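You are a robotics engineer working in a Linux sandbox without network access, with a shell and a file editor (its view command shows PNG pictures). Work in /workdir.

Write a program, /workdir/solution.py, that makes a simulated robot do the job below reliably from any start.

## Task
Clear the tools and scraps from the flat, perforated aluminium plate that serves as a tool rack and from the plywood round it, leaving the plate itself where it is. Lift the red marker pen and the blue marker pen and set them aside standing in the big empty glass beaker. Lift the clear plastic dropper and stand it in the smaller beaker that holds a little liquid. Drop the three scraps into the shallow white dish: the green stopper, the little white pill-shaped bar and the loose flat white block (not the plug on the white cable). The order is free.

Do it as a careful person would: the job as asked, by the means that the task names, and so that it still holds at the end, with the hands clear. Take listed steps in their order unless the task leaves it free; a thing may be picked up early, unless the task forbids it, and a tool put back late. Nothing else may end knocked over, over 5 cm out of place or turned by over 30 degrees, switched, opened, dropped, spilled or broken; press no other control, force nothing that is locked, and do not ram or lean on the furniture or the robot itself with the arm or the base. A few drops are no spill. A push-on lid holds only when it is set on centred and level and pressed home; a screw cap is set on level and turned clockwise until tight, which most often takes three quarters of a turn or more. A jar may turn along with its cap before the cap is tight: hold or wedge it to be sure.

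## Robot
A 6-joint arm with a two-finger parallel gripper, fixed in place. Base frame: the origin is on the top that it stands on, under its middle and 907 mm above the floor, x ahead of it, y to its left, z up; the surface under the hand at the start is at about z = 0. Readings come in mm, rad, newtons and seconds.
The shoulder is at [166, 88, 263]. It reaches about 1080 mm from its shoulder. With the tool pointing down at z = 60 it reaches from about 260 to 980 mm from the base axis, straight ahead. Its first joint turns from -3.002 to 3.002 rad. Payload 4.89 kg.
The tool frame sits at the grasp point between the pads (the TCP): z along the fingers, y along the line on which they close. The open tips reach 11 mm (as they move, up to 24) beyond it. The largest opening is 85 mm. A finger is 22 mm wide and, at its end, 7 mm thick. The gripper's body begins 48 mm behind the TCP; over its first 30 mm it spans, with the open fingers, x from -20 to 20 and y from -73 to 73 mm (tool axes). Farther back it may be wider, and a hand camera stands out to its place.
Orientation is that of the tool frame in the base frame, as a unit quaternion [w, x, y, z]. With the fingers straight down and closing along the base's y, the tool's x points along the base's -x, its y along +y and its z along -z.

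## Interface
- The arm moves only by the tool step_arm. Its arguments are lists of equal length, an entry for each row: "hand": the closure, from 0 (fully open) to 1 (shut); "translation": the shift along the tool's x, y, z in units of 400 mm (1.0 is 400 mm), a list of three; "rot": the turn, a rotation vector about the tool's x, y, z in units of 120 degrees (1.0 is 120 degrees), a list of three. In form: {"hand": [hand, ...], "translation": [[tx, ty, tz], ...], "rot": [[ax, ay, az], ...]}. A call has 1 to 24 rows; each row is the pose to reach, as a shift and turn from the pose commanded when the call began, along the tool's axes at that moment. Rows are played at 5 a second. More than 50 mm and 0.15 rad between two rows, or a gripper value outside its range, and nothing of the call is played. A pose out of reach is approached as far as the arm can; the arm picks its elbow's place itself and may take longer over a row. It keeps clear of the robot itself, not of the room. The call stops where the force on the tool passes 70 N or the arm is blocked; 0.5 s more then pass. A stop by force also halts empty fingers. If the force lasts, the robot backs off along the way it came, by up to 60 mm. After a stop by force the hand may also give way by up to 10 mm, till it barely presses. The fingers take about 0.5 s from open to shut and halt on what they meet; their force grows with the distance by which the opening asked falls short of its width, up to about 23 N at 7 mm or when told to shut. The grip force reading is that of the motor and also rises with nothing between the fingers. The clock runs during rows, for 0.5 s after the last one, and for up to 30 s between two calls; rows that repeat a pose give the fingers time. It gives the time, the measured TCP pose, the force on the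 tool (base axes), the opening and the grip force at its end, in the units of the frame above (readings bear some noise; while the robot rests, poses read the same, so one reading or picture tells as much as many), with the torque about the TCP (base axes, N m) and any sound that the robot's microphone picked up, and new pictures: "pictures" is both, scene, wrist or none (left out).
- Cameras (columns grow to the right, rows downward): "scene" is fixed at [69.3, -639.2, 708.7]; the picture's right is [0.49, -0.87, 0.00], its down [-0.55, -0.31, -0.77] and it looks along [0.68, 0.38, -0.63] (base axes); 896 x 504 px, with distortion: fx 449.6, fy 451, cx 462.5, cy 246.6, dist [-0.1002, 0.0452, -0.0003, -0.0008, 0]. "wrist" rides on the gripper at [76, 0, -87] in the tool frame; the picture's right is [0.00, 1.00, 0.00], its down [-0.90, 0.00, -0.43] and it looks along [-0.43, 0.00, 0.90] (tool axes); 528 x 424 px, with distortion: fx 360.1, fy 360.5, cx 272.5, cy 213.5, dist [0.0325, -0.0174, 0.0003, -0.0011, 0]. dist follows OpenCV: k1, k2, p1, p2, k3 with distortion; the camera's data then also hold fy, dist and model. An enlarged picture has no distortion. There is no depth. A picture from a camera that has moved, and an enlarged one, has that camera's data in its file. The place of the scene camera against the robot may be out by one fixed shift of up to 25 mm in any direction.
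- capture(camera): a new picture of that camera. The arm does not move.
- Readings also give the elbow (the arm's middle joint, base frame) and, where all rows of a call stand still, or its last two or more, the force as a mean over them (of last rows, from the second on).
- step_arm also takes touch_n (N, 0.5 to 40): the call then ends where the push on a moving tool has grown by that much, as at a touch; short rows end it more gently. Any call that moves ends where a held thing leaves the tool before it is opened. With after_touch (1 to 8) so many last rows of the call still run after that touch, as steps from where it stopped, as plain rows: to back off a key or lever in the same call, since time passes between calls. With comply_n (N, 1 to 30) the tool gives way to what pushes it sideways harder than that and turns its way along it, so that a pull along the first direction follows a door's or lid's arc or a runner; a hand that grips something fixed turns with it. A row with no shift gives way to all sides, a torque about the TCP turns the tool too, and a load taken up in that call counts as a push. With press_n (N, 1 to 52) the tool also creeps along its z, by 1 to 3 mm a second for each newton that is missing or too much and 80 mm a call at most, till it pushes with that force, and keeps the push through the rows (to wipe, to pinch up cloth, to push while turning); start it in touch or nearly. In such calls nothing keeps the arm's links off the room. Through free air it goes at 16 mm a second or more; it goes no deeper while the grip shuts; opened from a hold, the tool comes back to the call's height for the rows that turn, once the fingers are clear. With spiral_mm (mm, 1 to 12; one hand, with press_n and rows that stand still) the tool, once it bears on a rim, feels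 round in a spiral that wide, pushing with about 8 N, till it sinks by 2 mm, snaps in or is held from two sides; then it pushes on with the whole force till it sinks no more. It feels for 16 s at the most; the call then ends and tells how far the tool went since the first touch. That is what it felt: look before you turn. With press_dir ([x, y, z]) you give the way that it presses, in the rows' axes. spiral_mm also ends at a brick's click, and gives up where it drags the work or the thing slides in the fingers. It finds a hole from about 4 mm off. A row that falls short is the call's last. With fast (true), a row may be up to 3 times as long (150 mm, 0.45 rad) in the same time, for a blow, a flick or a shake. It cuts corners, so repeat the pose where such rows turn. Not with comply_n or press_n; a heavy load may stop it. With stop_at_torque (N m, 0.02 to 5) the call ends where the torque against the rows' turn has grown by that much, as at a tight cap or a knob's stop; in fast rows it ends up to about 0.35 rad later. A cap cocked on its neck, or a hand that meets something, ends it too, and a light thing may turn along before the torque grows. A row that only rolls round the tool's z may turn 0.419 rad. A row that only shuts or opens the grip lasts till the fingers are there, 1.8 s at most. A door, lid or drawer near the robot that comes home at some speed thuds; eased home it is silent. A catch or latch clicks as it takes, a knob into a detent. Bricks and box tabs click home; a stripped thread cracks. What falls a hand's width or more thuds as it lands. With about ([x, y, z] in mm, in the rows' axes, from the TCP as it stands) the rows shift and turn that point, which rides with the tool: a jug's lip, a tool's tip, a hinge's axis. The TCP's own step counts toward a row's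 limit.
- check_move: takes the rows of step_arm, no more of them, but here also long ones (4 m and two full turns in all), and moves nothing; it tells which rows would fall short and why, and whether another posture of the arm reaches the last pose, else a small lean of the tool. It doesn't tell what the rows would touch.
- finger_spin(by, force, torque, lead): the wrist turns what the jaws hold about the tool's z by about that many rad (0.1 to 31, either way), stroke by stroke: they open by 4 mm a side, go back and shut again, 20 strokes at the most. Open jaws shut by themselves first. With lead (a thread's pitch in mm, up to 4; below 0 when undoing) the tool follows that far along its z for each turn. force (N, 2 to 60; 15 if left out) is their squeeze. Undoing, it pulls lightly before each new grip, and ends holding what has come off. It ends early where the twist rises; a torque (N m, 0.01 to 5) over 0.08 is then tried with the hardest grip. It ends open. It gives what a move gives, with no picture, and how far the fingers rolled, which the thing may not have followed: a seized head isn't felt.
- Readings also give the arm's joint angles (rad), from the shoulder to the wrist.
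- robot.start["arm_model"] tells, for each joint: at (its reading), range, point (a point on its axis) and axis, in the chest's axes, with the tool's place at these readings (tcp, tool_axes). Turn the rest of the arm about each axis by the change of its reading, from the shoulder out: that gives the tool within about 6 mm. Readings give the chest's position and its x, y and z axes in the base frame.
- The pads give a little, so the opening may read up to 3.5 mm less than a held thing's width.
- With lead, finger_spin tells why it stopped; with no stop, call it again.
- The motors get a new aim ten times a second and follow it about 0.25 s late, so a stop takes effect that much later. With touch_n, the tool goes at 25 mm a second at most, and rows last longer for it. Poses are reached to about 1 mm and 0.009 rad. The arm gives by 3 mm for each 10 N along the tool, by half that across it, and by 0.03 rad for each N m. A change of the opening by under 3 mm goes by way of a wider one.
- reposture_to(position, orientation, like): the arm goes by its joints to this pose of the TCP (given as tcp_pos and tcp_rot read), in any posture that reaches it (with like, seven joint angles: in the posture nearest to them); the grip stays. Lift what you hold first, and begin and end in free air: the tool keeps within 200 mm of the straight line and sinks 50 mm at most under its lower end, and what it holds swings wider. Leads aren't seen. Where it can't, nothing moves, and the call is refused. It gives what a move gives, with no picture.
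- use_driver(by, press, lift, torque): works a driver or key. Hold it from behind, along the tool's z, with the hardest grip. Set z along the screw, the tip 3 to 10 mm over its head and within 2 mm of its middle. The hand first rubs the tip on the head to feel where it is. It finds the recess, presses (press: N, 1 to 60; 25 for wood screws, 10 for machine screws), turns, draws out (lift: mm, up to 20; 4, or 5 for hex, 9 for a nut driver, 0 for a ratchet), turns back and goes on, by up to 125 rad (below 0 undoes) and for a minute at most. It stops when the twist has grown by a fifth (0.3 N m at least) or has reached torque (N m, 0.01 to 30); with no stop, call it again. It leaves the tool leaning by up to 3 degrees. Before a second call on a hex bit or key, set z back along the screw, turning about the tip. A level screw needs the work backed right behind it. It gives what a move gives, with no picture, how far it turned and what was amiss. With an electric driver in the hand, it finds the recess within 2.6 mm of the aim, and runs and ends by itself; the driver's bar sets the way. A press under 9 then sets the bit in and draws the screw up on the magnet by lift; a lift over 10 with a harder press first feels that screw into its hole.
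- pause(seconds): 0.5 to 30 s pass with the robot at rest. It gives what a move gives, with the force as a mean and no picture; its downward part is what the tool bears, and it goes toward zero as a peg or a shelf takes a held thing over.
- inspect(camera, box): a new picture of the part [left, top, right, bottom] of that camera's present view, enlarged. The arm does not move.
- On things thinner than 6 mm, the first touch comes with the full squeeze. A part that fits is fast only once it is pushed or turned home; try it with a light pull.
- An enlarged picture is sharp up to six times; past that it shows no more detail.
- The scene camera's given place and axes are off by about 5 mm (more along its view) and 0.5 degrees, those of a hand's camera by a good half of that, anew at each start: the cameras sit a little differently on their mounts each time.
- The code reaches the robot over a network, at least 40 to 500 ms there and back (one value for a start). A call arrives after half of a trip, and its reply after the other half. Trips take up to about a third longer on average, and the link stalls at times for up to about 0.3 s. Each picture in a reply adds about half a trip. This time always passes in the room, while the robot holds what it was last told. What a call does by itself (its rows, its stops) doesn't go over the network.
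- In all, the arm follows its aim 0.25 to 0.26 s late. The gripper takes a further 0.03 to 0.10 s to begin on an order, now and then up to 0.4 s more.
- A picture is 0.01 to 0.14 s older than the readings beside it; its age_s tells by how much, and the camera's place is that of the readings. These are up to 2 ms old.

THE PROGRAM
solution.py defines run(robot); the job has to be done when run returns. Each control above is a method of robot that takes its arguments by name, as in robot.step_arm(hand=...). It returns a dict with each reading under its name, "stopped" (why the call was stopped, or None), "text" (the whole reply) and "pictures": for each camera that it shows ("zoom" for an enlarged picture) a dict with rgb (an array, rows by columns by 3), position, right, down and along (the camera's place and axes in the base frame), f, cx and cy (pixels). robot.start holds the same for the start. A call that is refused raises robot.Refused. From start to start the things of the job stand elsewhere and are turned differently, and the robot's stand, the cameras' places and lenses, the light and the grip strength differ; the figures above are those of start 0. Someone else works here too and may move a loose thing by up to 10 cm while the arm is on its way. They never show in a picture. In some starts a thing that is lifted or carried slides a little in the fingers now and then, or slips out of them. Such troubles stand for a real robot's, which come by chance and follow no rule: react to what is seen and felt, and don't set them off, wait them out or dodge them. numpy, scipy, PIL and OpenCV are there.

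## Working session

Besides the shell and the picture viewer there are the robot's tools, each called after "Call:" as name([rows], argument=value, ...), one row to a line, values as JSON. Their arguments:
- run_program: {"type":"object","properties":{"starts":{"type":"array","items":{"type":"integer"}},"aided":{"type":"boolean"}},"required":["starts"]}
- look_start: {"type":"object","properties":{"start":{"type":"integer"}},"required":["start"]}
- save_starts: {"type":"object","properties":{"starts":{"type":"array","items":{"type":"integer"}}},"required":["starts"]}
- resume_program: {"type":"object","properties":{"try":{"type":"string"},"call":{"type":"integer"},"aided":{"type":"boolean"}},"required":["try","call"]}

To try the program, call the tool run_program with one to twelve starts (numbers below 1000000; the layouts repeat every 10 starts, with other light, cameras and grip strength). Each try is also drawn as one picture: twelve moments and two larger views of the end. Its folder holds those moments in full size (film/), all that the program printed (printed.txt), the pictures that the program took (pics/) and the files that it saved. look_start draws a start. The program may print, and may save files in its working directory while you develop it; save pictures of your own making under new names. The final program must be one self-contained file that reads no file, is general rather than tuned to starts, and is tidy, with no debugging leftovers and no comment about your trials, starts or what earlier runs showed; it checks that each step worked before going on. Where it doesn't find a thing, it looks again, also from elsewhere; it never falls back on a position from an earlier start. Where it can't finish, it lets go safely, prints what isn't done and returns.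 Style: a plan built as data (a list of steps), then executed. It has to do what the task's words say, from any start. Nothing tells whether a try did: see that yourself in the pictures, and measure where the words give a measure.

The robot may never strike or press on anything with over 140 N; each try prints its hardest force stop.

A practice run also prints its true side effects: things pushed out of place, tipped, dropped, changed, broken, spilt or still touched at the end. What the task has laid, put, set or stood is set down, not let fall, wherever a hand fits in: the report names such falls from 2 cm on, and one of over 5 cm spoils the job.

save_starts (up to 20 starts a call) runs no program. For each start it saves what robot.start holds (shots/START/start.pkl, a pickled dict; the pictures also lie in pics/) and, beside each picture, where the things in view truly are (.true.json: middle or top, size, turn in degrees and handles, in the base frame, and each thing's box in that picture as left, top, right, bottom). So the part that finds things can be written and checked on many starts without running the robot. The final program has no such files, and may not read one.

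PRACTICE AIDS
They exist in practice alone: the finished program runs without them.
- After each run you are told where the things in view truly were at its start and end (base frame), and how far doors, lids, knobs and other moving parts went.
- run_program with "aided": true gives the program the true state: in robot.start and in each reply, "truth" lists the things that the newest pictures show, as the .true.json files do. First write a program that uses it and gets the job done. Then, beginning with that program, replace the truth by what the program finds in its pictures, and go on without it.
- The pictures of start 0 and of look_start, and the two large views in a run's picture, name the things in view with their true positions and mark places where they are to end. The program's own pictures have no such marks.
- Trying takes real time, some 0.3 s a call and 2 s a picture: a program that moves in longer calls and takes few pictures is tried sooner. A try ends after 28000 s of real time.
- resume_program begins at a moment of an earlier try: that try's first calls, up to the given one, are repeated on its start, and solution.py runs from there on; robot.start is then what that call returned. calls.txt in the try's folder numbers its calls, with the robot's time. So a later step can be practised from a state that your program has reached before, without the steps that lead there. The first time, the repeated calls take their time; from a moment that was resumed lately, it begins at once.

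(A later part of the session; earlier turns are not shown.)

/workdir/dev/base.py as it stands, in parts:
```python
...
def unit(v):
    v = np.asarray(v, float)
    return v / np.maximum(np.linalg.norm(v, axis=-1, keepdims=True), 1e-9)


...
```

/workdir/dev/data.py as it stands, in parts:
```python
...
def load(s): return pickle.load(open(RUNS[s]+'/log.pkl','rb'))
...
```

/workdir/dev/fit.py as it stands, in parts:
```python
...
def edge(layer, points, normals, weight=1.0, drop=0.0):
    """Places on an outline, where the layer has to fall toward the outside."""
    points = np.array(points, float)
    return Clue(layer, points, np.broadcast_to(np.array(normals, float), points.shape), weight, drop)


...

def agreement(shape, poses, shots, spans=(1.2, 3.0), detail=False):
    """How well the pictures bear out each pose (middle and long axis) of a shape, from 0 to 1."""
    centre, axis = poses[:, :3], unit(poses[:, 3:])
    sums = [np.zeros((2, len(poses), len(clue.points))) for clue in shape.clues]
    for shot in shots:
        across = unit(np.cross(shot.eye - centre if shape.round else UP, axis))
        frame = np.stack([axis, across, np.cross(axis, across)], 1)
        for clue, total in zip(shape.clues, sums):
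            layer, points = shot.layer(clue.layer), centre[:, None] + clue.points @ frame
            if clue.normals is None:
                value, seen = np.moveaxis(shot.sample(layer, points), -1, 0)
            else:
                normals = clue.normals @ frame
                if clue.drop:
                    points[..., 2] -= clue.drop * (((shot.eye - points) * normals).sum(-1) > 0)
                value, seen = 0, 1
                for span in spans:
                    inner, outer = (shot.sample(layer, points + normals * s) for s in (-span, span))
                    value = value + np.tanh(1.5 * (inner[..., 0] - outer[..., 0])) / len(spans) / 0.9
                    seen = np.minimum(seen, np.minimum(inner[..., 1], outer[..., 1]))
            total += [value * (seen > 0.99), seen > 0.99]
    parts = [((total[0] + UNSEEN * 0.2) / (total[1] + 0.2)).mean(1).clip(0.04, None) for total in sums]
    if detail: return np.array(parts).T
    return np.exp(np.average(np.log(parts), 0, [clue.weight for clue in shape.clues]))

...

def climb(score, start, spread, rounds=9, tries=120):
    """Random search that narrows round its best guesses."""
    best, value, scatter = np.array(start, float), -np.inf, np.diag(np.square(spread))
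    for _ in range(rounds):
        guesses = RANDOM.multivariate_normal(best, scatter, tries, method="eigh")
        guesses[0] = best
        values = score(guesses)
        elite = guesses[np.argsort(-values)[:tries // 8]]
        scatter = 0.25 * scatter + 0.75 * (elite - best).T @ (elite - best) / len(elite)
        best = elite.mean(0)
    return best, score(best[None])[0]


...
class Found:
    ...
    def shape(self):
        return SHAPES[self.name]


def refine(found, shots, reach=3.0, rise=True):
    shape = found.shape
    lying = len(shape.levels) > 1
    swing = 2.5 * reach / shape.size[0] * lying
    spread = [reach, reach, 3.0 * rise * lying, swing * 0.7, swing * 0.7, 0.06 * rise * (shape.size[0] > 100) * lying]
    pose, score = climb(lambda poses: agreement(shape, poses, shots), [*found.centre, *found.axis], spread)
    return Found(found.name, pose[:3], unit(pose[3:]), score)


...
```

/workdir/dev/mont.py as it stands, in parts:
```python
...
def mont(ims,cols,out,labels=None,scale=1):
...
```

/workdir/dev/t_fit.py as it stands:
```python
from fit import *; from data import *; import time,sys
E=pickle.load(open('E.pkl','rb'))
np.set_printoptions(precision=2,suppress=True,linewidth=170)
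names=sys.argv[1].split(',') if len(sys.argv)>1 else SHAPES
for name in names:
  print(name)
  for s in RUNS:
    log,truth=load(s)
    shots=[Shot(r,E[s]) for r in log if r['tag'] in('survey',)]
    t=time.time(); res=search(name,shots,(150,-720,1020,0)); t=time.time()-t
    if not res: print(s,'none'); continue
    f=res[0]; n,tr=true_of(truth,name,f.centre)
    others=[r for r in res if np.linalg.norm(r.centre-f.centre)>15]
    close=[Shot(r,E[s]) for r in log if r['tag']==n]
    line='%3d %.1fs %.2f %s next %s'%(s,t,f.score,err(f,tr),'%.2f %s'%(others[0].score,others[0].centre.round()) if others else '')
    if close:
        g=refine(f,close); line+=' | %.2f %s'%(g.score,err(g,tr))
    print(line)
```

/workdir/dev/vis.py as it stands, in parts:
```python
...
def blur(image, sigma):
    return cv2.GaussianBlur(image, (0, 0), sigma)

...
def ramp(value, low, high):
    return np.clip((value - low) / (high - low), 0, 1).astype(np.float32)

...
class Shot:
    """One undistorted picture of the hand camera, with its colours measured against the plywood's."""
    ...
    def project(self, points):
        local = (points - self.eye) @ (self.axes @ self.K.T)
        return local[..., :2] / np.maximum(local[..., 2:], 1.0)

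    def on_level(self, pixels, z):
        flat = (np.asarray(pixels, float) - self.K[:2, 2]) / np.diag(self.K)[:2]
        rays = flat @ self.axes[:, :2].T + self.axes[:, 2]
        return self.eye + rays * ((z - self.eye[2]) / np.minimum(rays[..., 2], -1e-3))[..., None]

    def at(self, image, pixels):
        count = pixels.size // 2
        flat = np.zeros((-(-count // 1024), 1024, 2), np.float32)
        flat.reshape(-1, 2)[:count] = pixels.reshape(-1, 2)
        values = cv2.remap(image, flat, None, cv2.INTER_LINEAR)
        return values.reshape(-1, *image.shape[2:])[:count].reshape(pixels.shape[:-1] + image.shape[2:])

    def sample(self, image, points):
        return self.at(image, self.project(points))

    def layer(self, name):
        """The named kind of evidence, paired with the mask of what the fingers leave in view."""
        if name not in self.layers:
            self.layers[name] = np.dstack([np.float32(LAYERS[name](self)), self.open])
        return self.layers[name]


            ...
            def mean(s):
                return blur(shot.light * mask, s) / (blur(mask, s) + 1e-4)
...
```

```bash
cd /workdir/dev; python3 - <<'EOF'
s=open('fit.py').read()
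a=s.index('def agreement'); b=s.index('def climb')
s=s[:a]+'''def laid_out(shape, clue, poses, shot):
    """The clue's points and outward normals in the room, for each pose (middle and long axis), as a shot sees them."""
    centre, axis = poses[:, :3], unit(poses[:, 3:6])
    across = unit(np.cross(shot.eye - centre if shape.round else UP, axis))
    frame = np.stack([axis, across, np.cross(axis, across)], 1)
    points = centre[:, None] + clue.points @ frame
    if clue.normals is None:
        return points, None
    normals = clue.normals @ frame
    if clue.drop:
        points[..., 2] -= clue.drop * (((shot.eye - points) * normals).sum(-1) > 0)
    return points, normals


def agreement(shape, poses, shots, spans=(1.2, 3.0), detail=False):
    """How well the pictures bear out each pose of a shape, from 0 to 1."""
    parts = []
    for clue in shape.clues:
        total, count = 0.2 * UNSEEN, 0.2
        for shot in shots:
            layer, (points, normals) = shot.layer(clue.layer), laid_out(shape, clue, poses, shot)
            if normals is None:
                value, seen = np.moveaxis(shot.sample(layer, points), -1, 0)
            else:
                value, seen = 0, 1
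                for span in spans:
                    inner, outer = (shot.sample(layer, points + normals * s) for s in (-span, span))
                    value = value + np.tanh(1.5 * (inner[..., 0] - outer[..., 0])) / len(spans)
                    seen = np.minimum(seen, np.minimum(inner[..., 1], outer[..., 1]))
            total, count = total + value * (seen > 0.99), count + (seen > 0.99)
        parts.append((total / count).mean(1).clip(0.04, None))
    if detail: return np.array(parts).T
    return np.exp(np.average(np.log(parts), 0, [clue.weight for clue in shape.clues]))

UNSEEN = 0.35


def trace_edges(shape, pose, shots, slack, rounds=3):
    """Fits the outline to the sharpest edges near it. Returns the pose and the share of the outline that lies on edges."""
    start, steps = np.append(pose, 0.0), np.arange(-3, 3.1, 0.25)
    slack, state = np.append(np.maximum(slack, 1e-4), 0.25), np.append(pose, 0.0)
    outline = [(shot, clue) for shot in shots for clue in shape.clues if clue.normals is not None]
    for window in (2.5, 1.5, 1.0)[:rounds]:
        marks, weights, seen = [], [], []
        for shot, clue in outline:
            points, normals = (a[0] for a in laid_out(shape, clue, state[None], shot))
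            profile = shot.sample(shot.layer(clue.layer), points[:, None] + normals[:, None] * steps[:, None])
            fall = (profile[:, :-4, 0] - profile[:, 4:, 0]).clip(0)
            peak = steps[2:-2][(fall * np.exp(-0.5 * (steps[2:-2] / window) ** 2)).argmax(1)]
            near = fall ** 3 * (abs(steps[2:-2] - peak[:, None]) < 1.1) + 1e-9
            pixel = shot.project(points + normals * (near @ steps[2:-2] / near.sum(1))[:, None])
            way = shot.project(points + normals) - shot.project(points)
            marks.append((pixel, way / (way ** 2).sum(1, keepdims=True)))
            seen.append(profile[..., 1].min(1) > 0.99)
            weights.append(ramp(np.cbrt(near.max(1)), 0.08, 0.25) * seen[-1])
        weights = np.concatenate(weights)

        def misfits(states):
            return np.hstack([((shot.project(laid_out(shape, clue, states, shot)[0]) - pixel) * way).sum(-1)
                              for (shot, clue), (pixel, way) in zip(outline, marks)]) + states[:, 6:]
        for _ in range(4):
            found = misfits(state + np.vstack([np.zeros(7), np.diag(slack * 0.01)]))
            slopes = (found[1:] - found[0]) / 0.01
            weighted = slopes * weights / (0.4 ** 2 + found[0] ** 2) / 3
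            state = state - slack * np.linalg.solve(weighted @ slopes.T + np.eye(7), weighted @ found[0] + (state - start) / slack)
    on_edge = weights * np.exp(-0.5 * ((found[0] - state[6]) / 0.6) ** 2)
    shares, first = {}, 0
    for (_, clue), visible in zip(outline, seen):
        shares.setdefault(id(clue), []).extend(on_edge[first:first + len(visible)][visible])
        first += len(visible)
    trace_edges.growth = state[6]
    return state[:6], np.mean([np.mean(share) for share in shares.values() if share] or [0])


'''+s[b:]
s=s.replace('''    return Found(found.name, pose[:3], unit(pose[3:]), score)''','''    sharp = 1.0
    if shape.key and score > 0.3:
        pose, sharp = trace_edges(shape, pose, shots, np.array(spread) * 2)
    f = Found(found.name, pose[:3], unit(pose[3:]), score); f.sharp=sharp; f.growth=getattr(trace_edges,'growth',0)
    return f''')
open('fit.py','w').write(s)
t=open('t_fit.py').read()
t=t.replace("""line='%3d %.1fs %.2f %s next %s'%(s,t,f.score,err(f,tr),'%.2f %s'%(others[0].score,others[0].centre.round()) if others else '')""","""line='%3d %.2f %.2f %s next %s'%(s,f.score,f.sharp,err(f,tr),'%.2f %.2f'%(others[0].score,others[0].sharp) if others else '')""")
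t=t.replace("""' | %.2f %s'%(g.score,err(g,tr))""","""' | %.2f %.2f g%.2f %s'%(g.score,g.sharp,g.growth,err(g,tr))
        if others and name=='bar':
            o=refine(others[0],close); line+=' o %.2f %.2f'%(o.score,o.sharp)""")
t=t.replace("for s in RUNS:","for s in list(RUNS)[:int(sys.argv[2])]:")
open('t_fit.py','w').write(t)
EOF
python3 t_fit.py "blue pen,dropper" 10 > o1.txt & python3 t_fit.py "stopper,bar,block" 7 > o2.txt; wait; cat o1.txt o2.txt
```

```text
blue pen
  0 0.88 0.66 [-1.4  0.4  0.9] yaw   1.2 pitch -2.7 next 0.31 0.17 | 0.88 0.67 g0.15 [-1.1  0.7  3.1] yaw   0.8 pitch -2.1
  1 0.87 0.77 [1.2 0.0 1.6] yaw  -0.4 pitch  5.5 next 0.26 1.00 | 0.89 0.71 g0.31 [0.6 0.4 3.8] yaw  -1.2 pitch  4.0
 12 0.89 0.74 [-0.1 -0.1  0.5] yaw  -1.3 pitch -1.6 next 0.35 0.30 | 0.90 0.74 g0.21 [-0.7  0.2  3.7] yaw  -1.2 pitch -1.3
 13 0.87 0.60 [0.6 0.6 0.4] yaw  -0.7 pitch -2.4 next 0.26 1.00 | 0.89 0.70 g0.18 [0.4 0.8 1.8] yaw  -0.5 pitch -3.7
 14 0.87 0.64 [-2.0  0.4 -0.2] yaw   0.8 pitch -2.7 next 0.25 1.00 | 0.89 0.74 g0.18 [-2.9  1.7  1.9] yaw   0.7 pitch -2.5
 15 0.88 0.63 [-1.6  0.9 -0.7] yaw   0.7 pitch -2.7 next 0.37 0.36 | 0.90 0.74 g0.19 [-3.5  1.2  3.1] yaw   0.2 pitch -2.0
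 16 0.88 0.67 [-1.1  0.2 -0.1] yaw   0.6 pitch -2.5 next 0.26 1.00 | 0.89 0.70 g0.23 [-2.4  1.0  3.1] yaw   0.0 pitch -2.0
 17 0.89 0.74 [1.0 0.4 1.1] yaw  -1.0 pitch  4.7 next 0.31 0.27 | 0.90 0.75 g0.28 [0.4 0.6 3.7] yaw  -1.0 pitch  4.5
 18 0.85 0.63 [-0.5  0.4 -0.9] yaw   0.7 pitch -2.7 next 0.37 0.80 | 0.88 0.68 g0.05 [-2.1  1.0  3.6] yaw  -0.1 pitch -1.7
 19 0.85 0.70 [0.9 0.3 0.4] yaw  -0.2 pitch  6.3 next 0.41 0.50 | 0.89 0.65 g0.21 [0.7 0.6 3.4] yaw  -0.5 pitch  5.2
dropper
  0 0.87 0.53 [ 1.6  0.4 -0.9] yaw  -2.0 pitch  2.2 next 0.65 0.54 | 0.90 0.77 g-0.36 [ 2.5  0.6 -0.2] yaw  -2.0 pitch  2.2
  1 0.87 0.71 [ 0.7  0.1 -1.1] yaw   0.3 pitch -1.0 next 0.58 0.29 | 0.93 0.85 g-0.25 [ 1.2 -0.8 -3.4] yaw   0.1 pitch -2.6
 12 0.89 0.68 [ 0.3 -0.2 -3.1] yaw   0.3 pitch -1.9 next 0.57 0.33 | 0.93 0.84 g-0.27 [-0.3 -0.6 -3.0] yaw   0.2 pitch -2.3
 13 0.87 0.66 [-0.3 -0.0 -2.7] yaw   0.2 pitch -1.8 next 0.67 0.52 | 0.92 0.78 g-0.34 [-0.8 -0.5 -3.0] yaw   0.2 pitch -2.2
 14 0.88 0.72 [-0.1 -1.0 -2.3] yaw  -0.4 pitch -2.6 next 0.66 0.54 | 0.88 0.83 g-0.25 [-0.6  0.5 -2.3] yaw  -0.4 pitch -1.7
 15 0.86 0.50 [-0.7 -0.9 -3.2] yaw   0.1 pitch -1.9 next 0.61 0.56 | 0.92 0.64 g-0.49 [-1.3 -0.6 -1.2] yaw   0.2 pitch -2.0
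 16 0.91 0.69 [-0.7 -0.6 -2.6] yaw  -1.0 pitch -2.2 next 0.65 0.55 | 0.92 0.89 g-0.18 [-1.0 -0.2 -3.0] yaw  -1.1 pitch -2.4
 17 0.88 0.71 [-0.7  1.0  0.3] yaw   1.2 pitch -2.4 next 0.67 0.59 | 0.93 0.87 g-0.27 [-0.8 -0.1 -0.0] yaw   1.0 pitch -2.7
 18 0.75 0.68 [-0.4 -2.8 -1.0] yaw   2.1 pitch  4.8 next 0.65 0.66 | 0.85 0.80 g-0.22 [ 1.3 -2.3 -0.0] yaw   2.2 pitch  5.6
 19 0.80 0.60 [ 1.3 -1.8 -0.5] yaw  -2.2 pitch -1.3 next 0.59 0.39 | 0.90 0.76 g-0.37 [ 1.0 -2.2 -1.4] yaw  -2.2 pitch -1.7
stopper
  0 0.85 0.69 [ 0.7 -0.2 -4.5] yaw -88.8 pitch  0.0 next  | 0.88 0.81 g0.23 [ 1.4 -0.2 -1.6] yaw  89.9 pitch -0.0
  1 0.86 0.75 [ 1.0 -0.8 -2.6] yaw -89.7 pitch -0.0 next  | 0.86 0.58 g0.42 [ 1.7 -0.2 -3.4] yaw -89.3 pitch -0.0
 12 0.79 0.34 [ 1.1  0.3 -4.4] yaw  89.7 pitch  0.0 next  | 0.85 0.58 g0.43 [ 0.0 -0.1 -1.6] yaw -89.9 pitch  0.0
 13 0.84 0.64 [ 0.2  0.4 -2.5] yaw -88.8 pitch -0.0 next  | 0.87 0.67 g0.32 [ 0.2  0.3 -1.9] yaw  89.9 pitch -0.0
 14 0.86 0.85 [-1.0 -1.6 -3.4] yaw -89.4 pitch -0.0 next  | 0.87 0.75 g0.31 [-0.4 -1.2 -4.2] yaw -89.1 pitch -0.0
 15 0.85 0.60 [-0.2 -0.1 -4.2] yaw  89.8 pitch  0.0 next  | 0.88 0.69 g0.38 [-1.2 -0.2 -1.4] yaw  89.1 pitch  0.0
 16 0.82 0.67 [-0.3 -0.1 -3.4] yaw  89.2 pitch  0.0 next  | 0.85 0.58 g0.36 [-0.5 -0.5 -1.5] yaw  89.3 pitch -0.0
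bar
  0 0.95 0.78 [-0.7 -0.5  1.7] yaw   1.0 pitch  0.0 next 0.84 0.47 | 0.94 0.90 g-0.10 [-0.0 -0.5  1.8] yaw   0.7 pitch  0.0 o 0.35 0.00
  1 0.96 0.91 [-0.5 -0.1  2.3] yaw   1.6 pitch  0.0 next 0.86 0.46 | 0.95 0.88 g0.01 [ 0.6 -0.1  1.2] yaw   0.5 pitch  0.0 o 0.62 0.60
 12 0.93 0.85 [-0.1  0.1  0.7] yaw   0.6 pitch  0.0 next 0.84 0.41 | 0.94 0.92 g-0.13 [-1.5 -0.0  2.2] yaw   0.4 pitch  0.0 o 0.35 0.00
 13 0.96 0.78 [-0.7 -0.6  0.5] yaw   0.2 pitch -0.0 next 0.87 0.40 | 0.96 0.82 g0.17 [-0.7 -0.4  1.4] yaw   0.3 pitch -0.0 o 0.35 0.00
 14 0.96 0.92 [-1.4 -0.9  1.9] yaw  -0.6 pitch  0.0 next 0.86 0.38 | 0.95 0.94 g-0.08 [-1.0 -0.2  1.8] yaw  -0.3 pitch -0.0 o 0.35 0.00
 15 0.96 0.93 [-1.0 -0.3  1.4] yaw  -1.2 pitch -0.0 next 0.84 0.68 | 0.96 0.85 g0.06 [-0.9  0.0  0.6] yaw  -0.4 pitch -0.0 o 0.83 0.57
 16 0.92 0.78 [-1.0 -1.5  2.1] yaw   1.4 pitch  0.0 next 0.85 0.37 | 0.95 0.82 g-0.01 [-0.5 -0.4  1.9] yaw   0.4 pitch -0.0 o 0.35 0.00
block
  0 0.95 0.89 [-0.9 -1.2 -1.4] yaw   0.6 pitch  0.0 next 0.71 0.47 | 0.95 0.97 g-0.09 [ 0.4 -1.2 -2.3] yaw   0.3 pitch  0.0
  1 0.96 0.95 [ 0.8 -0.4 -0.9] yaw   0.7 pitch  0.0 next 0.70 0.49 | 0.95 0.98 g-0.06 [ 1.4 -0.3 -1.7] yaw   0.5 pitch  0.0
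 12 0.95 0.91 [-0.8  0.1 -1.7] yaw   0.7 pitch  0.0 next 0.69 0.45 | 0.96 0.95 g0.05 [-1.0  0.1 -2.3] yaw   0.6 pitch  0.0
 13 0.95 0.95 [-0.7 -0.7 -1.1] yaw   0.7 pitch  0.0 next 0.62 0.32 | 0.95 0.97 g-0.10 [-0.7 -0.5 -1.0] yaw   0.6 pitch  0.0
 14 0.95 0.95 [-0.1 -0.6 -1.2] yaw   0.5 pitch  0.0 next 0.67 0.39 | 0.95 0.96 g-0.02 [-0.2 -0.1 -2.1] yaw   0.2 pitch  0.0
 15 0.96 0.93 [-1.2 -0.9 -1.5] yaw   0.0 pitch -0.0 next 0.63 0.42 | 0.96 0.92 g0.07 [-1.2 -0.7 -2.3] yaw   0.0 pitch -0.0
 16 0.95 0.93 [-0.6 -0.6 -1.1] yaw  -0.0 pitch  0.0 next 0.64 0.43 | 0.96 0.96 g0.02 [-0.2 -0.4 -1.7] yaw  -0.2 pitch  0.0
```

```bash
cd /workdir/dev; cat > hm.py <<'EOF'
from vis import *

def smooth_costs(cost, small=0.35, large=2.5):
    """Semi-global matching: sums the costs along rows and columns, with penalties for steps in height."""
    total = np.zeros_like(cost)
    for volume, out in ((cost, total), (cost.transpose(1, 0, 2), total.transpose(1, 0, 2))):
        for order in (range(len(volume)), range(len(volume) - 1, -1, -1)):
            run = np.zeros_like(volume[0])
            for i in order:
                best = np.minimum(run, large)
                best[:, 1:] = np.minimum(best[:, 1:], run[:, :-1] + small)
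                best[:, :-1] = np.minimum(best[:, :-1], run[:, 1:] + small)
                run = volume[i] + best
                run -= run.min(1, keepdims=True)
                out[i] += run
    return total


def heights_seen(shot, others, levels):
    """The height of what each pixel shows; NaN where no level fits, as beyond the bench's edge."""
    rows, cols = shot.open.shape
    corners = np.float32([[0, 0], [cols, 0], [cols, rows / 2], [0, rows / 2]])

    def local(image):
        return cv2.blur(image, (5, 5))
    mean = local(shot.light)
    spread = local(shot.light ** 2) - mean ** 2
    noise = 4 * np.percentile(spread[shot.open > 0], 15) + 1e-5
    sources = [np.dstack([other.light, other.yellow, other.open]) for other in others]
    cost = np.full((rows, cols, len(levels) + 1), 0.47, np.float32)
    for k, z in enumerate(levels):
        parts = []
        for other, source in zip(others, sources):
            mapping = cv2.getPerspectiveTransform(corners, np.float32(other.project(shot.on_level(corners, z))))
            light, yellow, seen = cv2.split(cv2.warpPerspective(source, mapping, (cols, rows), flags=cv2.INTER_LINEAR | cv2.WARP_INVERSE_MAP))
            middle = local(light)
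            both = spread + local(light ** 2) - middle ** 2
            misfit = (both - 2 * (local(light * shot.light) - middle * mean)) / (both + noise)
            misfit = np.minimum(misfit, 1) + np.minimum(3 * abs(yellow - shot.yellow), 0.5)
            parts.append(np.where(seen > 0.99, misfit, 0.5))
        cost[..., k] = 0.35 * np.mean(parts, 0) + 0.65 * np.min(parts, 0) + 0.001 * max(z, 0)
    best = smooth_costs(cost).argmin(2)
    heights = np.append(levels, np.nan).astype(np.float32)[best]
    heights[(shot.open == 0) | ((spread < 4 * noise) & (heights > 35))] = np.nan
    return heights


def point_cloud(shots, levels):
    """Points on the surfaces in view, on which at least two shots agree."""
    maps = []
    for shot in shots:
        others = sorted(shots, key=lambda other: np.linalg.norm(other.eye - shot.eye))[1:4]
        maps.append(heights_seen(shot, others, levels))
    clouds = []
    for shot, heights in zip(shots, maps):
        v, u = np.nonzero(np.isfinite(heights))
        points = shot.on_level(np.column_stack([u, v]), heights[v, u])
        leeway = 1.4 * np.interp(points[:, 2], levels, np.gradient(levels))
        agreed = np.zeros(len(points), bool)
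        for other, theirs in zip(shots, maps):
            if other is not shot:
                z, inside = other.sample(np.dstack([theirs, other.open]), points).T
                agreed |= (inside > 0.99) & (abs(z - points[:, 2]) < leeway)
        clouds.append(points[agreed])
    return np.vstack(clouds)
EOF
cat > t_hm2.py <<'EOF'
from hm import *; from data import *; from mont import *; import time,sys
E=pickle.load(open('E.pkl','rb'))
ims=[]
for s in (0,12,15):
    log,truth=load(s)
    shots=[Shot(r,E[s]) for r in log if r['tag']=='survey']
    t=time.time(); P=point_cloud(shots,np.arange(-3,115,3.0)); print(time.time()-t)
    ij=np.floor((P[:,:2]-[100,-750])/2).astype(int); ok=((ij>=0)&(ij<520)).all(1)
    H=np.full((520,520),-10.); np.maximum.at(H,(ij[ok,0],ij[ok,1]),P[ok,2])
    c=cv2.applyColorMap(np.uint8(np.clip((H+3)/110,0,1)*255),cv2.COLORMAP_TURBO); c[H<-9]=0
    ims.append(c)
mont(ims,3,'m0.png',scale=1.2)
st=pickle.load(open('/workdir/shots/0/start.pkl','rb'))['pictures']['scene']
for u,v in ((490,205),(465,153),(505,222)):
    d=st['along']+st['right']*(u-st['cx'])/st['f']+st['down']*(v-st['cy'])/st['f']; print(st['position']-d*st['position'][2]/d[2])
EOF
python3 t_hm2.py
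```

```text
5.188777685165405
5.171875476837158
5.318070650100708
[1025.3312349  -190.49855781    0.        ]
[1262.11914005   21.69794168    0.        ]
[ 972.46019412 -261.79062263    0.        ]
```

View /workdir/dev/m0.png

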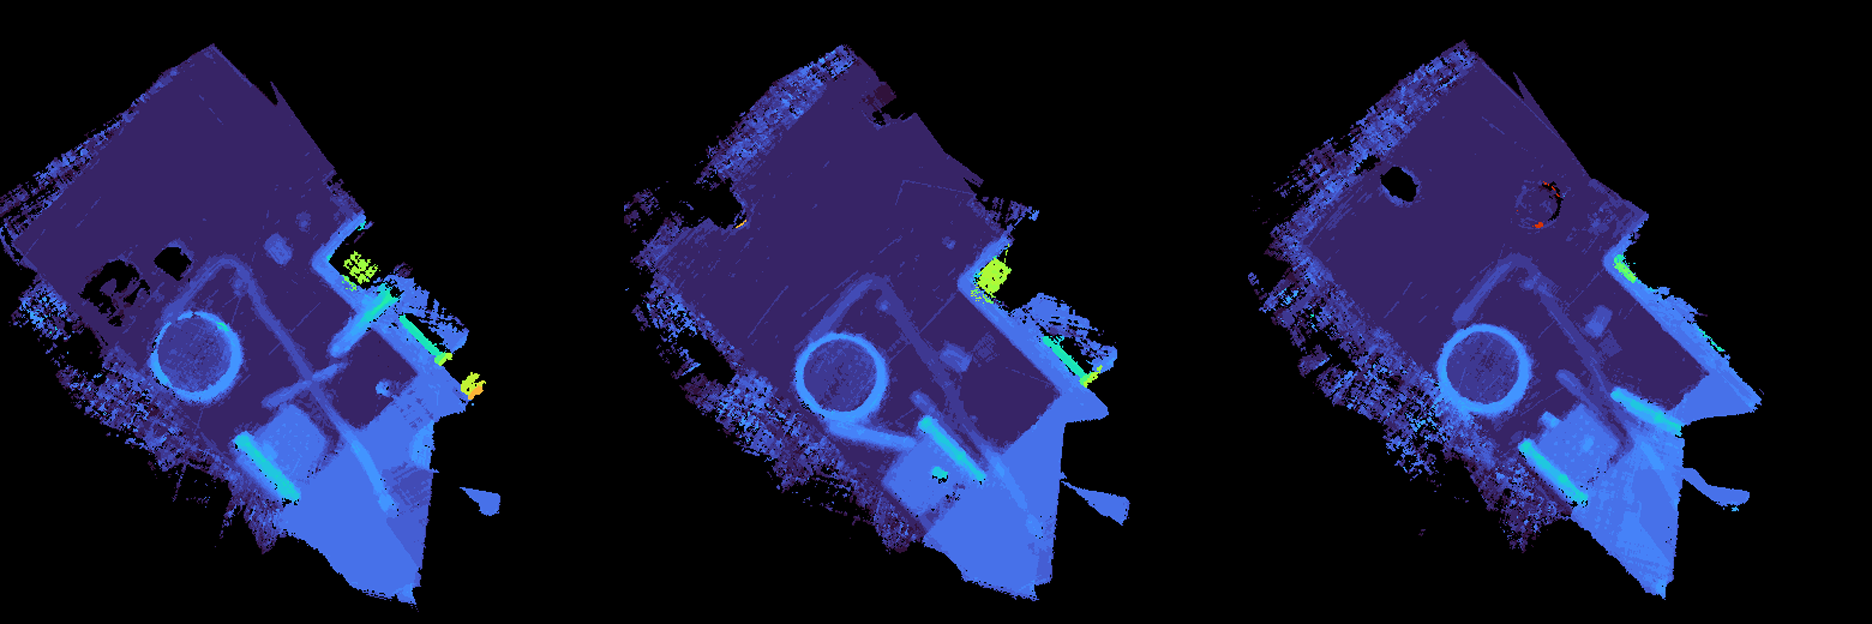

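```bash
cd /workdir; ls; ls dev; wc -l dev/*.py; cat dev/base.py
```

```text
dev
pics
runs
shots
solution.py
start0
E.pkl
__pycache__
base.py
data.py
fit.py
hm.py
m0.png
m1.png
mont.py
o1.txt
o2.txt
t_cal.py
t_col.py
t_fit.py
t_hand.py
t_hm.py
t_hm2.py
t_kin.py
vis.py
  126 dev/base.py
   10 dev/data.py
  256 dev/fit.py
   65 dev/hm.py
   16 dev/mont.py
    9 dev/t_cal.py
   30 dev/t_col.py
   20 dev/t_fit.py
   21 dev/t_hand.py
   16 dev/t_hm.py
   15 dev/t_hm2.py
   14 dev/t_kin.py
  148 dev/vis.py
  746 total
import numpy as np
import cv2
from scipy.spatial.transform import Rotation as Rot

UP = np.array([0.0, 0.0, 1.0])
CAMERA_AT = np.array([76.0, 0.0, -87.0])
CAMERA_PITCH = np.arctan2(0.43, 0.903)


def unit(v):
    v = np.asarray(v, float)
    return v / np.maximum(np.linalg.norm(v, axis=-1, keepdims=True), 1e-9)


def heading(angle):
    return np.stack([np.cos(angle), np.sin(angle), np.zeros_like(angle)], -1)


def turn(vector):
    return Rot.from_rotvec(vector).as_matrix()


class Kinematics:
    def __init__(self, start):
        model = start["arm_model"]
        used = [0, 1, 3, 4, 5, 6]
        point = np.array(model["point"])[used]
        axis = np.array(model["axis"])[used]
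        self.limits = np.array(model["range"])[used]
        self.origin = point[0] + start["chest position"]
        side = axis[1]
        self.upper, self.fore = (np.linalg.norm(np.cross(point[i + 1] - point[i], side)) for i in (1, 2))
        self.offset = (point[4] - point[0]) @ side
        self.wrist = abs((point[5] - point[4]) @ axis[4])
        self.hand = (np.array(model["tcp"]) - point[4]) @ axis[5]

    def forward(self, q):
        out, side = heading(q[0]), heading(q[0] + np.pi / 2)
        pitch = q[1] + q[2] - q[3]
        u = np.cos(pitch) * out - np.sin(pitch) * UP
        z = np.sin(q[4]) * (-np.sin(pitch) * out - np.cos(pitch) * UP) + np.cos(q[4]) * side
        x = -u * np.cos(q[5]) - np.cross(z, u) * np.sin(q[5])
        reach = self.upper * np.sin(q[1]) + self.fore * np.sin(q[1] + q[2])
        rise = self.upper * np.cos(q[1]) + self.fore * np.cos(q[1] + q[2])
        p = self.origin + reach * out + rise * UP + self.offset * side + self.wrist * u + self.hand * z
        return p, np.column_stack([x, np.cross(z, x), z])

    def inverse(self, p, R):
        x, z = R[:, 0], R[:, 2]
        centre = p - self.hand * z - self.origin
        radius = np.hypot(*centre[:2])
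        if radius < self.offset + 110:
            return None
        q0 = np.arctan2(centre[1], centre[0]) - np.arcsin(self.offset / radius)
        out, side = heading(q0), heading(q0 + np.pi / 2)
        q4 = np.arccos(np.clip(z @ side, -1, 1))
        pitch = np.arctan2(-z @ out, -z[2])
        u = np.cos(pitch) * out - np.sin(pitch) * UP
        wrist = centre - self.wrist * u
        a, b = wrist @ out, wrist[2]
        bend = (a * a + b * b - self.upper ** 2 - self.fore ** 2) / (2 * self.upper * self.fore)
        if abs(bend) > 0.97 or np.sin(q4) < 0.45:
            return None
        q2 = np.arccos(bend)
        q1 = np.arctan2(a, b) - np.arctan2(self.fore * np.sin(q2), self.upper + self.fore * bend)
        q = np.array([q0, q1, q2, q1 + q2 - pitch, q4, np.arctan2(-x @ np.cross(z, u), -x @ u)])
        inside = np.all(q > self.limits[:, 0] + 0.08) and np.all(q < self.limits[:, 1] - 0.08)
        return q if inside else None


def camera_pose(eye, target, azimuth, lead=np.radians(8)):
    along = unit(np.asarray(target, float) - eye)
    right = unit(np.cross(heading(azimuth), along))
    down = np.cross(along, right)
    R = np.column_stack([-down, right, along]) @ turn([0, CAMERA_PITCH - lead, 0])
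    return eye - R @ CAMERA_AT, R


class Arm:
    def __init__(self, robot):
        self.robot = robot
        self.kin = Kinematics(robot.start)
        self.reply = robot.start
        self.closure = 0.0

    @property
    def pose(self):
        w, x, y, z = self.reply["tcp_rot"]
        return np.array(self.reply["tcp_pos"], float), Rot.from_quat([x, y, z, w]).as_matrix()

    @property
    def joints(self):
        return np.array(self.reply["joint angles"])[[0, 1, 3, 4, 5, 6]]

    def play(self, poses, **options):
        pictures = options.pop("pictures", None)
        for first in range(0, len(poses), 24):
            p0, R0 = self.pose
            rows = poses[first:first + 24]
            if pictures and first + 24 >= len(poses):
                options["pictures"] = pictures
            self.reply = self.robot.step_arm(
                hand=[self.closure] * len(rows),
                translation=[(R0.T @ (p - p0) / 400).tolist() for p, _ in rows],
                rot=[(Rot.from_matrix(R0.T @ R).as_rotvec() / np.radians(120)).tolist() for _, R in rows],
                **options)
            if self.reply["stopped"]:
                break
        return self.reply

    def line(self, p, R, step=40.0, **options):
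        p0, R0 = self.pose
        w = Rot.from_matrix(R0.T @ R).as_rotvec()
        n = int(np.ceil(max(np.linalg.norm(p - p0) / step, np.linalg.norm(w) / 0.13, 1)))
        poses = [(p0 + (p - p0) * a, R0 @ turn(w * a)) for a in np.arange(1, n + 1) / n]
        return self.play(poses + poses[-1:], **options)

    def swing(self, p, R, **options):
        q0, q1 = self.joints, self.kin.inverse(p, R)
        p0 = self.pose[0]
        for n in range(1, 200):
            poses = [self.kin.forward(q0 + (q1 - q0) * a) for a in np.arange(n + 1) / n]
            if all(np.linalg.norm(a[0] - b[0]) < 42 and Rot.from_matrix(a[1].T @ b[1]).magnitude() < 0.13
                   for a, b in zip(poses, poses[1:])):
                break
        return self.play(poses[1:] + [(p, R)], **options)
```

```bash
cd /workdir; cat dev/vis.py
```

```text
from base import *
import itertools
from scipy import ndimage, optimize

def blur(image, sigma):
    return cv2.GaussianBlur(image, (0, 0), sigma)

def disc(radius):
    size = 2 * int(round(radius)) + 1
    return cv2.getStructuringElement(cv2.MORPH_ELLIPSE, (size, size))

def ramp(value, low, high):
    return np.clip((value - low) / (high - low), 0, 1).astype(np.float32)

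def tip_depth(gap):
    """How far the fingertips reach beyond the TCP at this opening."""
    return np.sqrt(57.5 ** 2 - (gap / 2 - 5.7) ** 2) - 33.0


def finger_boxes(gap):
    """Pads, fingers and linkage as boxes (low corner, high corner) in the tool frame."""
    tip, half = tip_depth(gap), gap / 2
    parts = [(11, half, half + 7.5, tip - 38, tip), (11, half, half + 14, tip - 38, tip - 10),
             (14, half, half + 19, tip - 54, tip - 33), (20, max(half - 6, 3), half + 38, tip - 80, tip - 51)]
    return [np.array([(-x, min(s * a, s * b), low), (x, max(s * a, s * b), high)])
            for x, a, b, low, high in parts for s in (1, -1)]


def pose_of(reply):
    w, x, y, z = reply["tcp_rot"]
    return np.array(reply["tcp_pos"], float), Rot.from_quat([x, y, z, w]).as_matrix()


class Shot:
    """One undistorted picture of the hand camera, with its colours measured against the plywood's."""

    def __init__(self, reply, error, timber=None):
        picture = reply["pictures"]["wrist"]
        self.K = np.array([[picture["f"], 0, picture["cx"]], [0, picture["fy"], picture["cy"]], [0, 0, 1]])
        size = picture["rgb"].shape[1::-1]
        maps = cv2.initUndistortRectifyMap(self.K, np.array(picture["dist"]), None, self.K, size, cv2.CV_32FC1)
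        self.rgb = cv2.remap(picture["rgb"], *maps, cv2.INTER_CUBIC, borderMode=cv2.BORDER_REPLICATE).astype(np.float32)
        axes = np.column_stack([picture["right"], picture["down"], picture["along"]])
        self.given = np.array(picture["position"]), Rot.from_matrix(axes).as_matrix()
        self.hand, self.gap = pose_of(reply), reply["finger_gap"]
        self.mount(error)
        self.open = self.past_fingers(1 if error.any() else 14)
        r, g, b = np.log(blur(self.rgb, 0.6) + 6).transpose(2, 0, 1)
        tone = np.dstack([(r + g + b) / 3, (r + g) / 2 - b, r - g])
        usual, leeway = ([4.9, 0.45, 0.17], [0.7, 0.25, 0.13]) if timber is None else (timber, [0.6, 0.13, 0.06])
        plywood = (abs(tone - usual) < leeway).all(2) & (self.open > 0)
        self.timber = np.median(tone[plywood], 0) if plywood.mean() > 0.04 else np.array(usual)
        self.light, self.yellow, self.red = np.float32(tone - self.timber).transpose(2, 0, 1).copy()
        self.layers = {}

    def past_fingers(self, margin):
        mask = np.ones(self.rgb.shape[:2], np.float32)
        for box in finger_boxes(self.gap):
            corners = np.array(list(itertools.product(*box.T))) @ self.hand[1].T + self.hand[0]
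            cv2.fillConvexPoly(mask, cv2.convexHull(np.int32(self.project(corners).clip(-3000, 3000))), 0)
        return cv2.erode(mask, disc(margin + 1), borderValue=0)

    def mount(self, error):
        self.eye = self.given[0] + self.given[1] @ error[:3]
        self.axes = self.given[1] @ turn(error[3:])

    def project(self, points):
        local = (points - self.eye) @ (self.axes @ self.K.T)
        return local[..., :2] / np.maximum(local[..., 2:], 1.0)

    def on_level(self, pixels, z):
        flat = (np.asarray(pixels, float) - self.K[:2, 2]) / np.diag(self.K)[:2]
        rays = flat @ self.axes[:, :2].T + self.axes[:, 2]
        return self.eye + rays * ((z - self.eye[2]) / np.minimum(rays[..., 2], -1e-3))[..., None]

    def at(self, image, pixels):
        count = pixels.size // 2
        flat = np.zeros((-(-count // 1024), 1024, 2), np.float32)
        flat.reshape(-1, 2)[:count] = pixels.reshape(-1, 2)
        values = cv2.remap(image, flat, None, cv2.INTER_LINEAR)
        return values.reshape(-1, *image.shape[2:])[:count].reshape(pixels.shape[:-1] + image.shape[2:])

    def sample(self, image, points):
        return self.at(image, self.project(points))

    def layer(self, name):
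        """The named kind of evidence, paired with the mask of what the fingers leave in view."""
        if name not in self.layers:
            self.layers[name] = np.dstack([np.float32(LAYERS[name](self)), self.open])
        return self.layers[name]


def colourless(s):
    return ramp(s.yellow, -0.14, -0.23) * ramp(s.yellow, -0.62, -0.48)


LAYERS = {
    "wood": lambda s: ramp(s.yellow, -0.17, -0.09) * ramp(s.red, -0.15, -0.08) * ramp(s.red, 0.3, 0.15) * ramp(s.yellow, 0.35, 0.25),
    "red": lambda s: ramp(s.red - 0.3 * s.yellow, 0.15, 0.6),
    "blue": lambda s: ramp(s.yellow, -0.42, -0.8),
    "green": lambda s: ramp(s.red - 0.4 * s.yellow, -0.2, -0.65) * ramp(s.yellow, -0.3, -0.1),
    "white": lambda s: colourless(s) * ramp(s.light, -0.3, 0.05),
    "bright": lambda s: (s.light - 0.8 * np.clip(s.yellow, -0.33, 0.1)) / 0.35,
    "grey": lambda s: np.clip(-s.yellow, -0.08, 0.24) / 0.13,
    "veil": lambda s: ramp(s.yellow, -0.06, -0.13) * ramp(s.yellow, -0.3, -0.24) * ramp(s.light, 0.25, 0.08) * ramp(s.light, -0.6, -0.35),
    "line": lambda s: ramp(cv2.morphologyEx(s.light, cv2.MORPH_BLACKHAT, disc(4)), 0.04, 0.35),
    "near line": lambda s: blur(cv2.dilate(s.layer("line")[..., 0], disc(1)), 0.8),
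}


def calibrate(shots, verbose=False):
    error = np.zeros(6)
    grid = np.stack(np.meshgrid(np.arange(150, 1000, 2.5), np.arange(-750, 0, 2.5), [0.0]), -1).reshape(-1, 3)
    for sigma in (5.0, 3.0, 1.8, 1.0):
        layers = []
        for shot in shots:
            mask = cv2.erode(np.float32(shot.layer("wood").min(2) > 0.5), disc(3), borderValue=0)
            def mean(s):
                return blur(shot.light * mask, s) / (blur(mask, s) + 1e-4)
            band = mean(sigma) - mean(2.5 * sigma)
            layers.append(np.dstack([band, *np.gradient(band)[::-1], cv2.erode(mask, disc(sigma + 1), borderValue=0)]))
        seen = sum(shot.sample(layer, grid)[:, 3] > 0.99 for shot, layer in zip(shots, layers))
        points = grid[seen > 1]
        for _ in range(6):
            values, slopes, weights = [], [], []
            for shot, layer in zip(shots, layers):
                shot.mount(error)
                pixels = shot.project(points)
                found = shot.at(layer, pixels)
                columns = []
                for nudge in np.diag([0.1] * 3 + [2e-4] * 3):
                    shot.mount(error + nudge)
                    columns.append(((shot.project(points) - pixels) * found[:, 1:3]).sum(1) / nudge.sum())
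                values.append(found[:, 0])
                slopes.append(np.column_stack(columns))
                weights.append(found[:, 3] > 0.99)
            values, slopes, weights = np.array(values), np.array(slopes), np.array(weights, float)
            share = weights / np.maximum(weights.sum(0), 1)
            misfit = (values - (values * share).sum(0))[weights > 0]
            slopes = (slopes - (slopes * share[..., None]).sum(0))[weights > 0]
            spread = 1.5 * np.median(abs(misfit))
            weighted = slopes.T / (spread ** 2 + misfit ** 2 / 4) / (20 * sigma ** 2)
            prior = np.diag(1 / np.array([3.0] * 3 + [0.005] * 3) ** 2)
            error = error - np.linalg.solve(weighted @ slopes + prior, weighted @ misfit + prior @ error)
        if verbose: print(sigma, error*[1,1,1,57.3,57.3,57.3], spread, np.median(abs(values[weights>0]))*1.5)
    for shot in shots:
        shot.mount(error)
    return error
```

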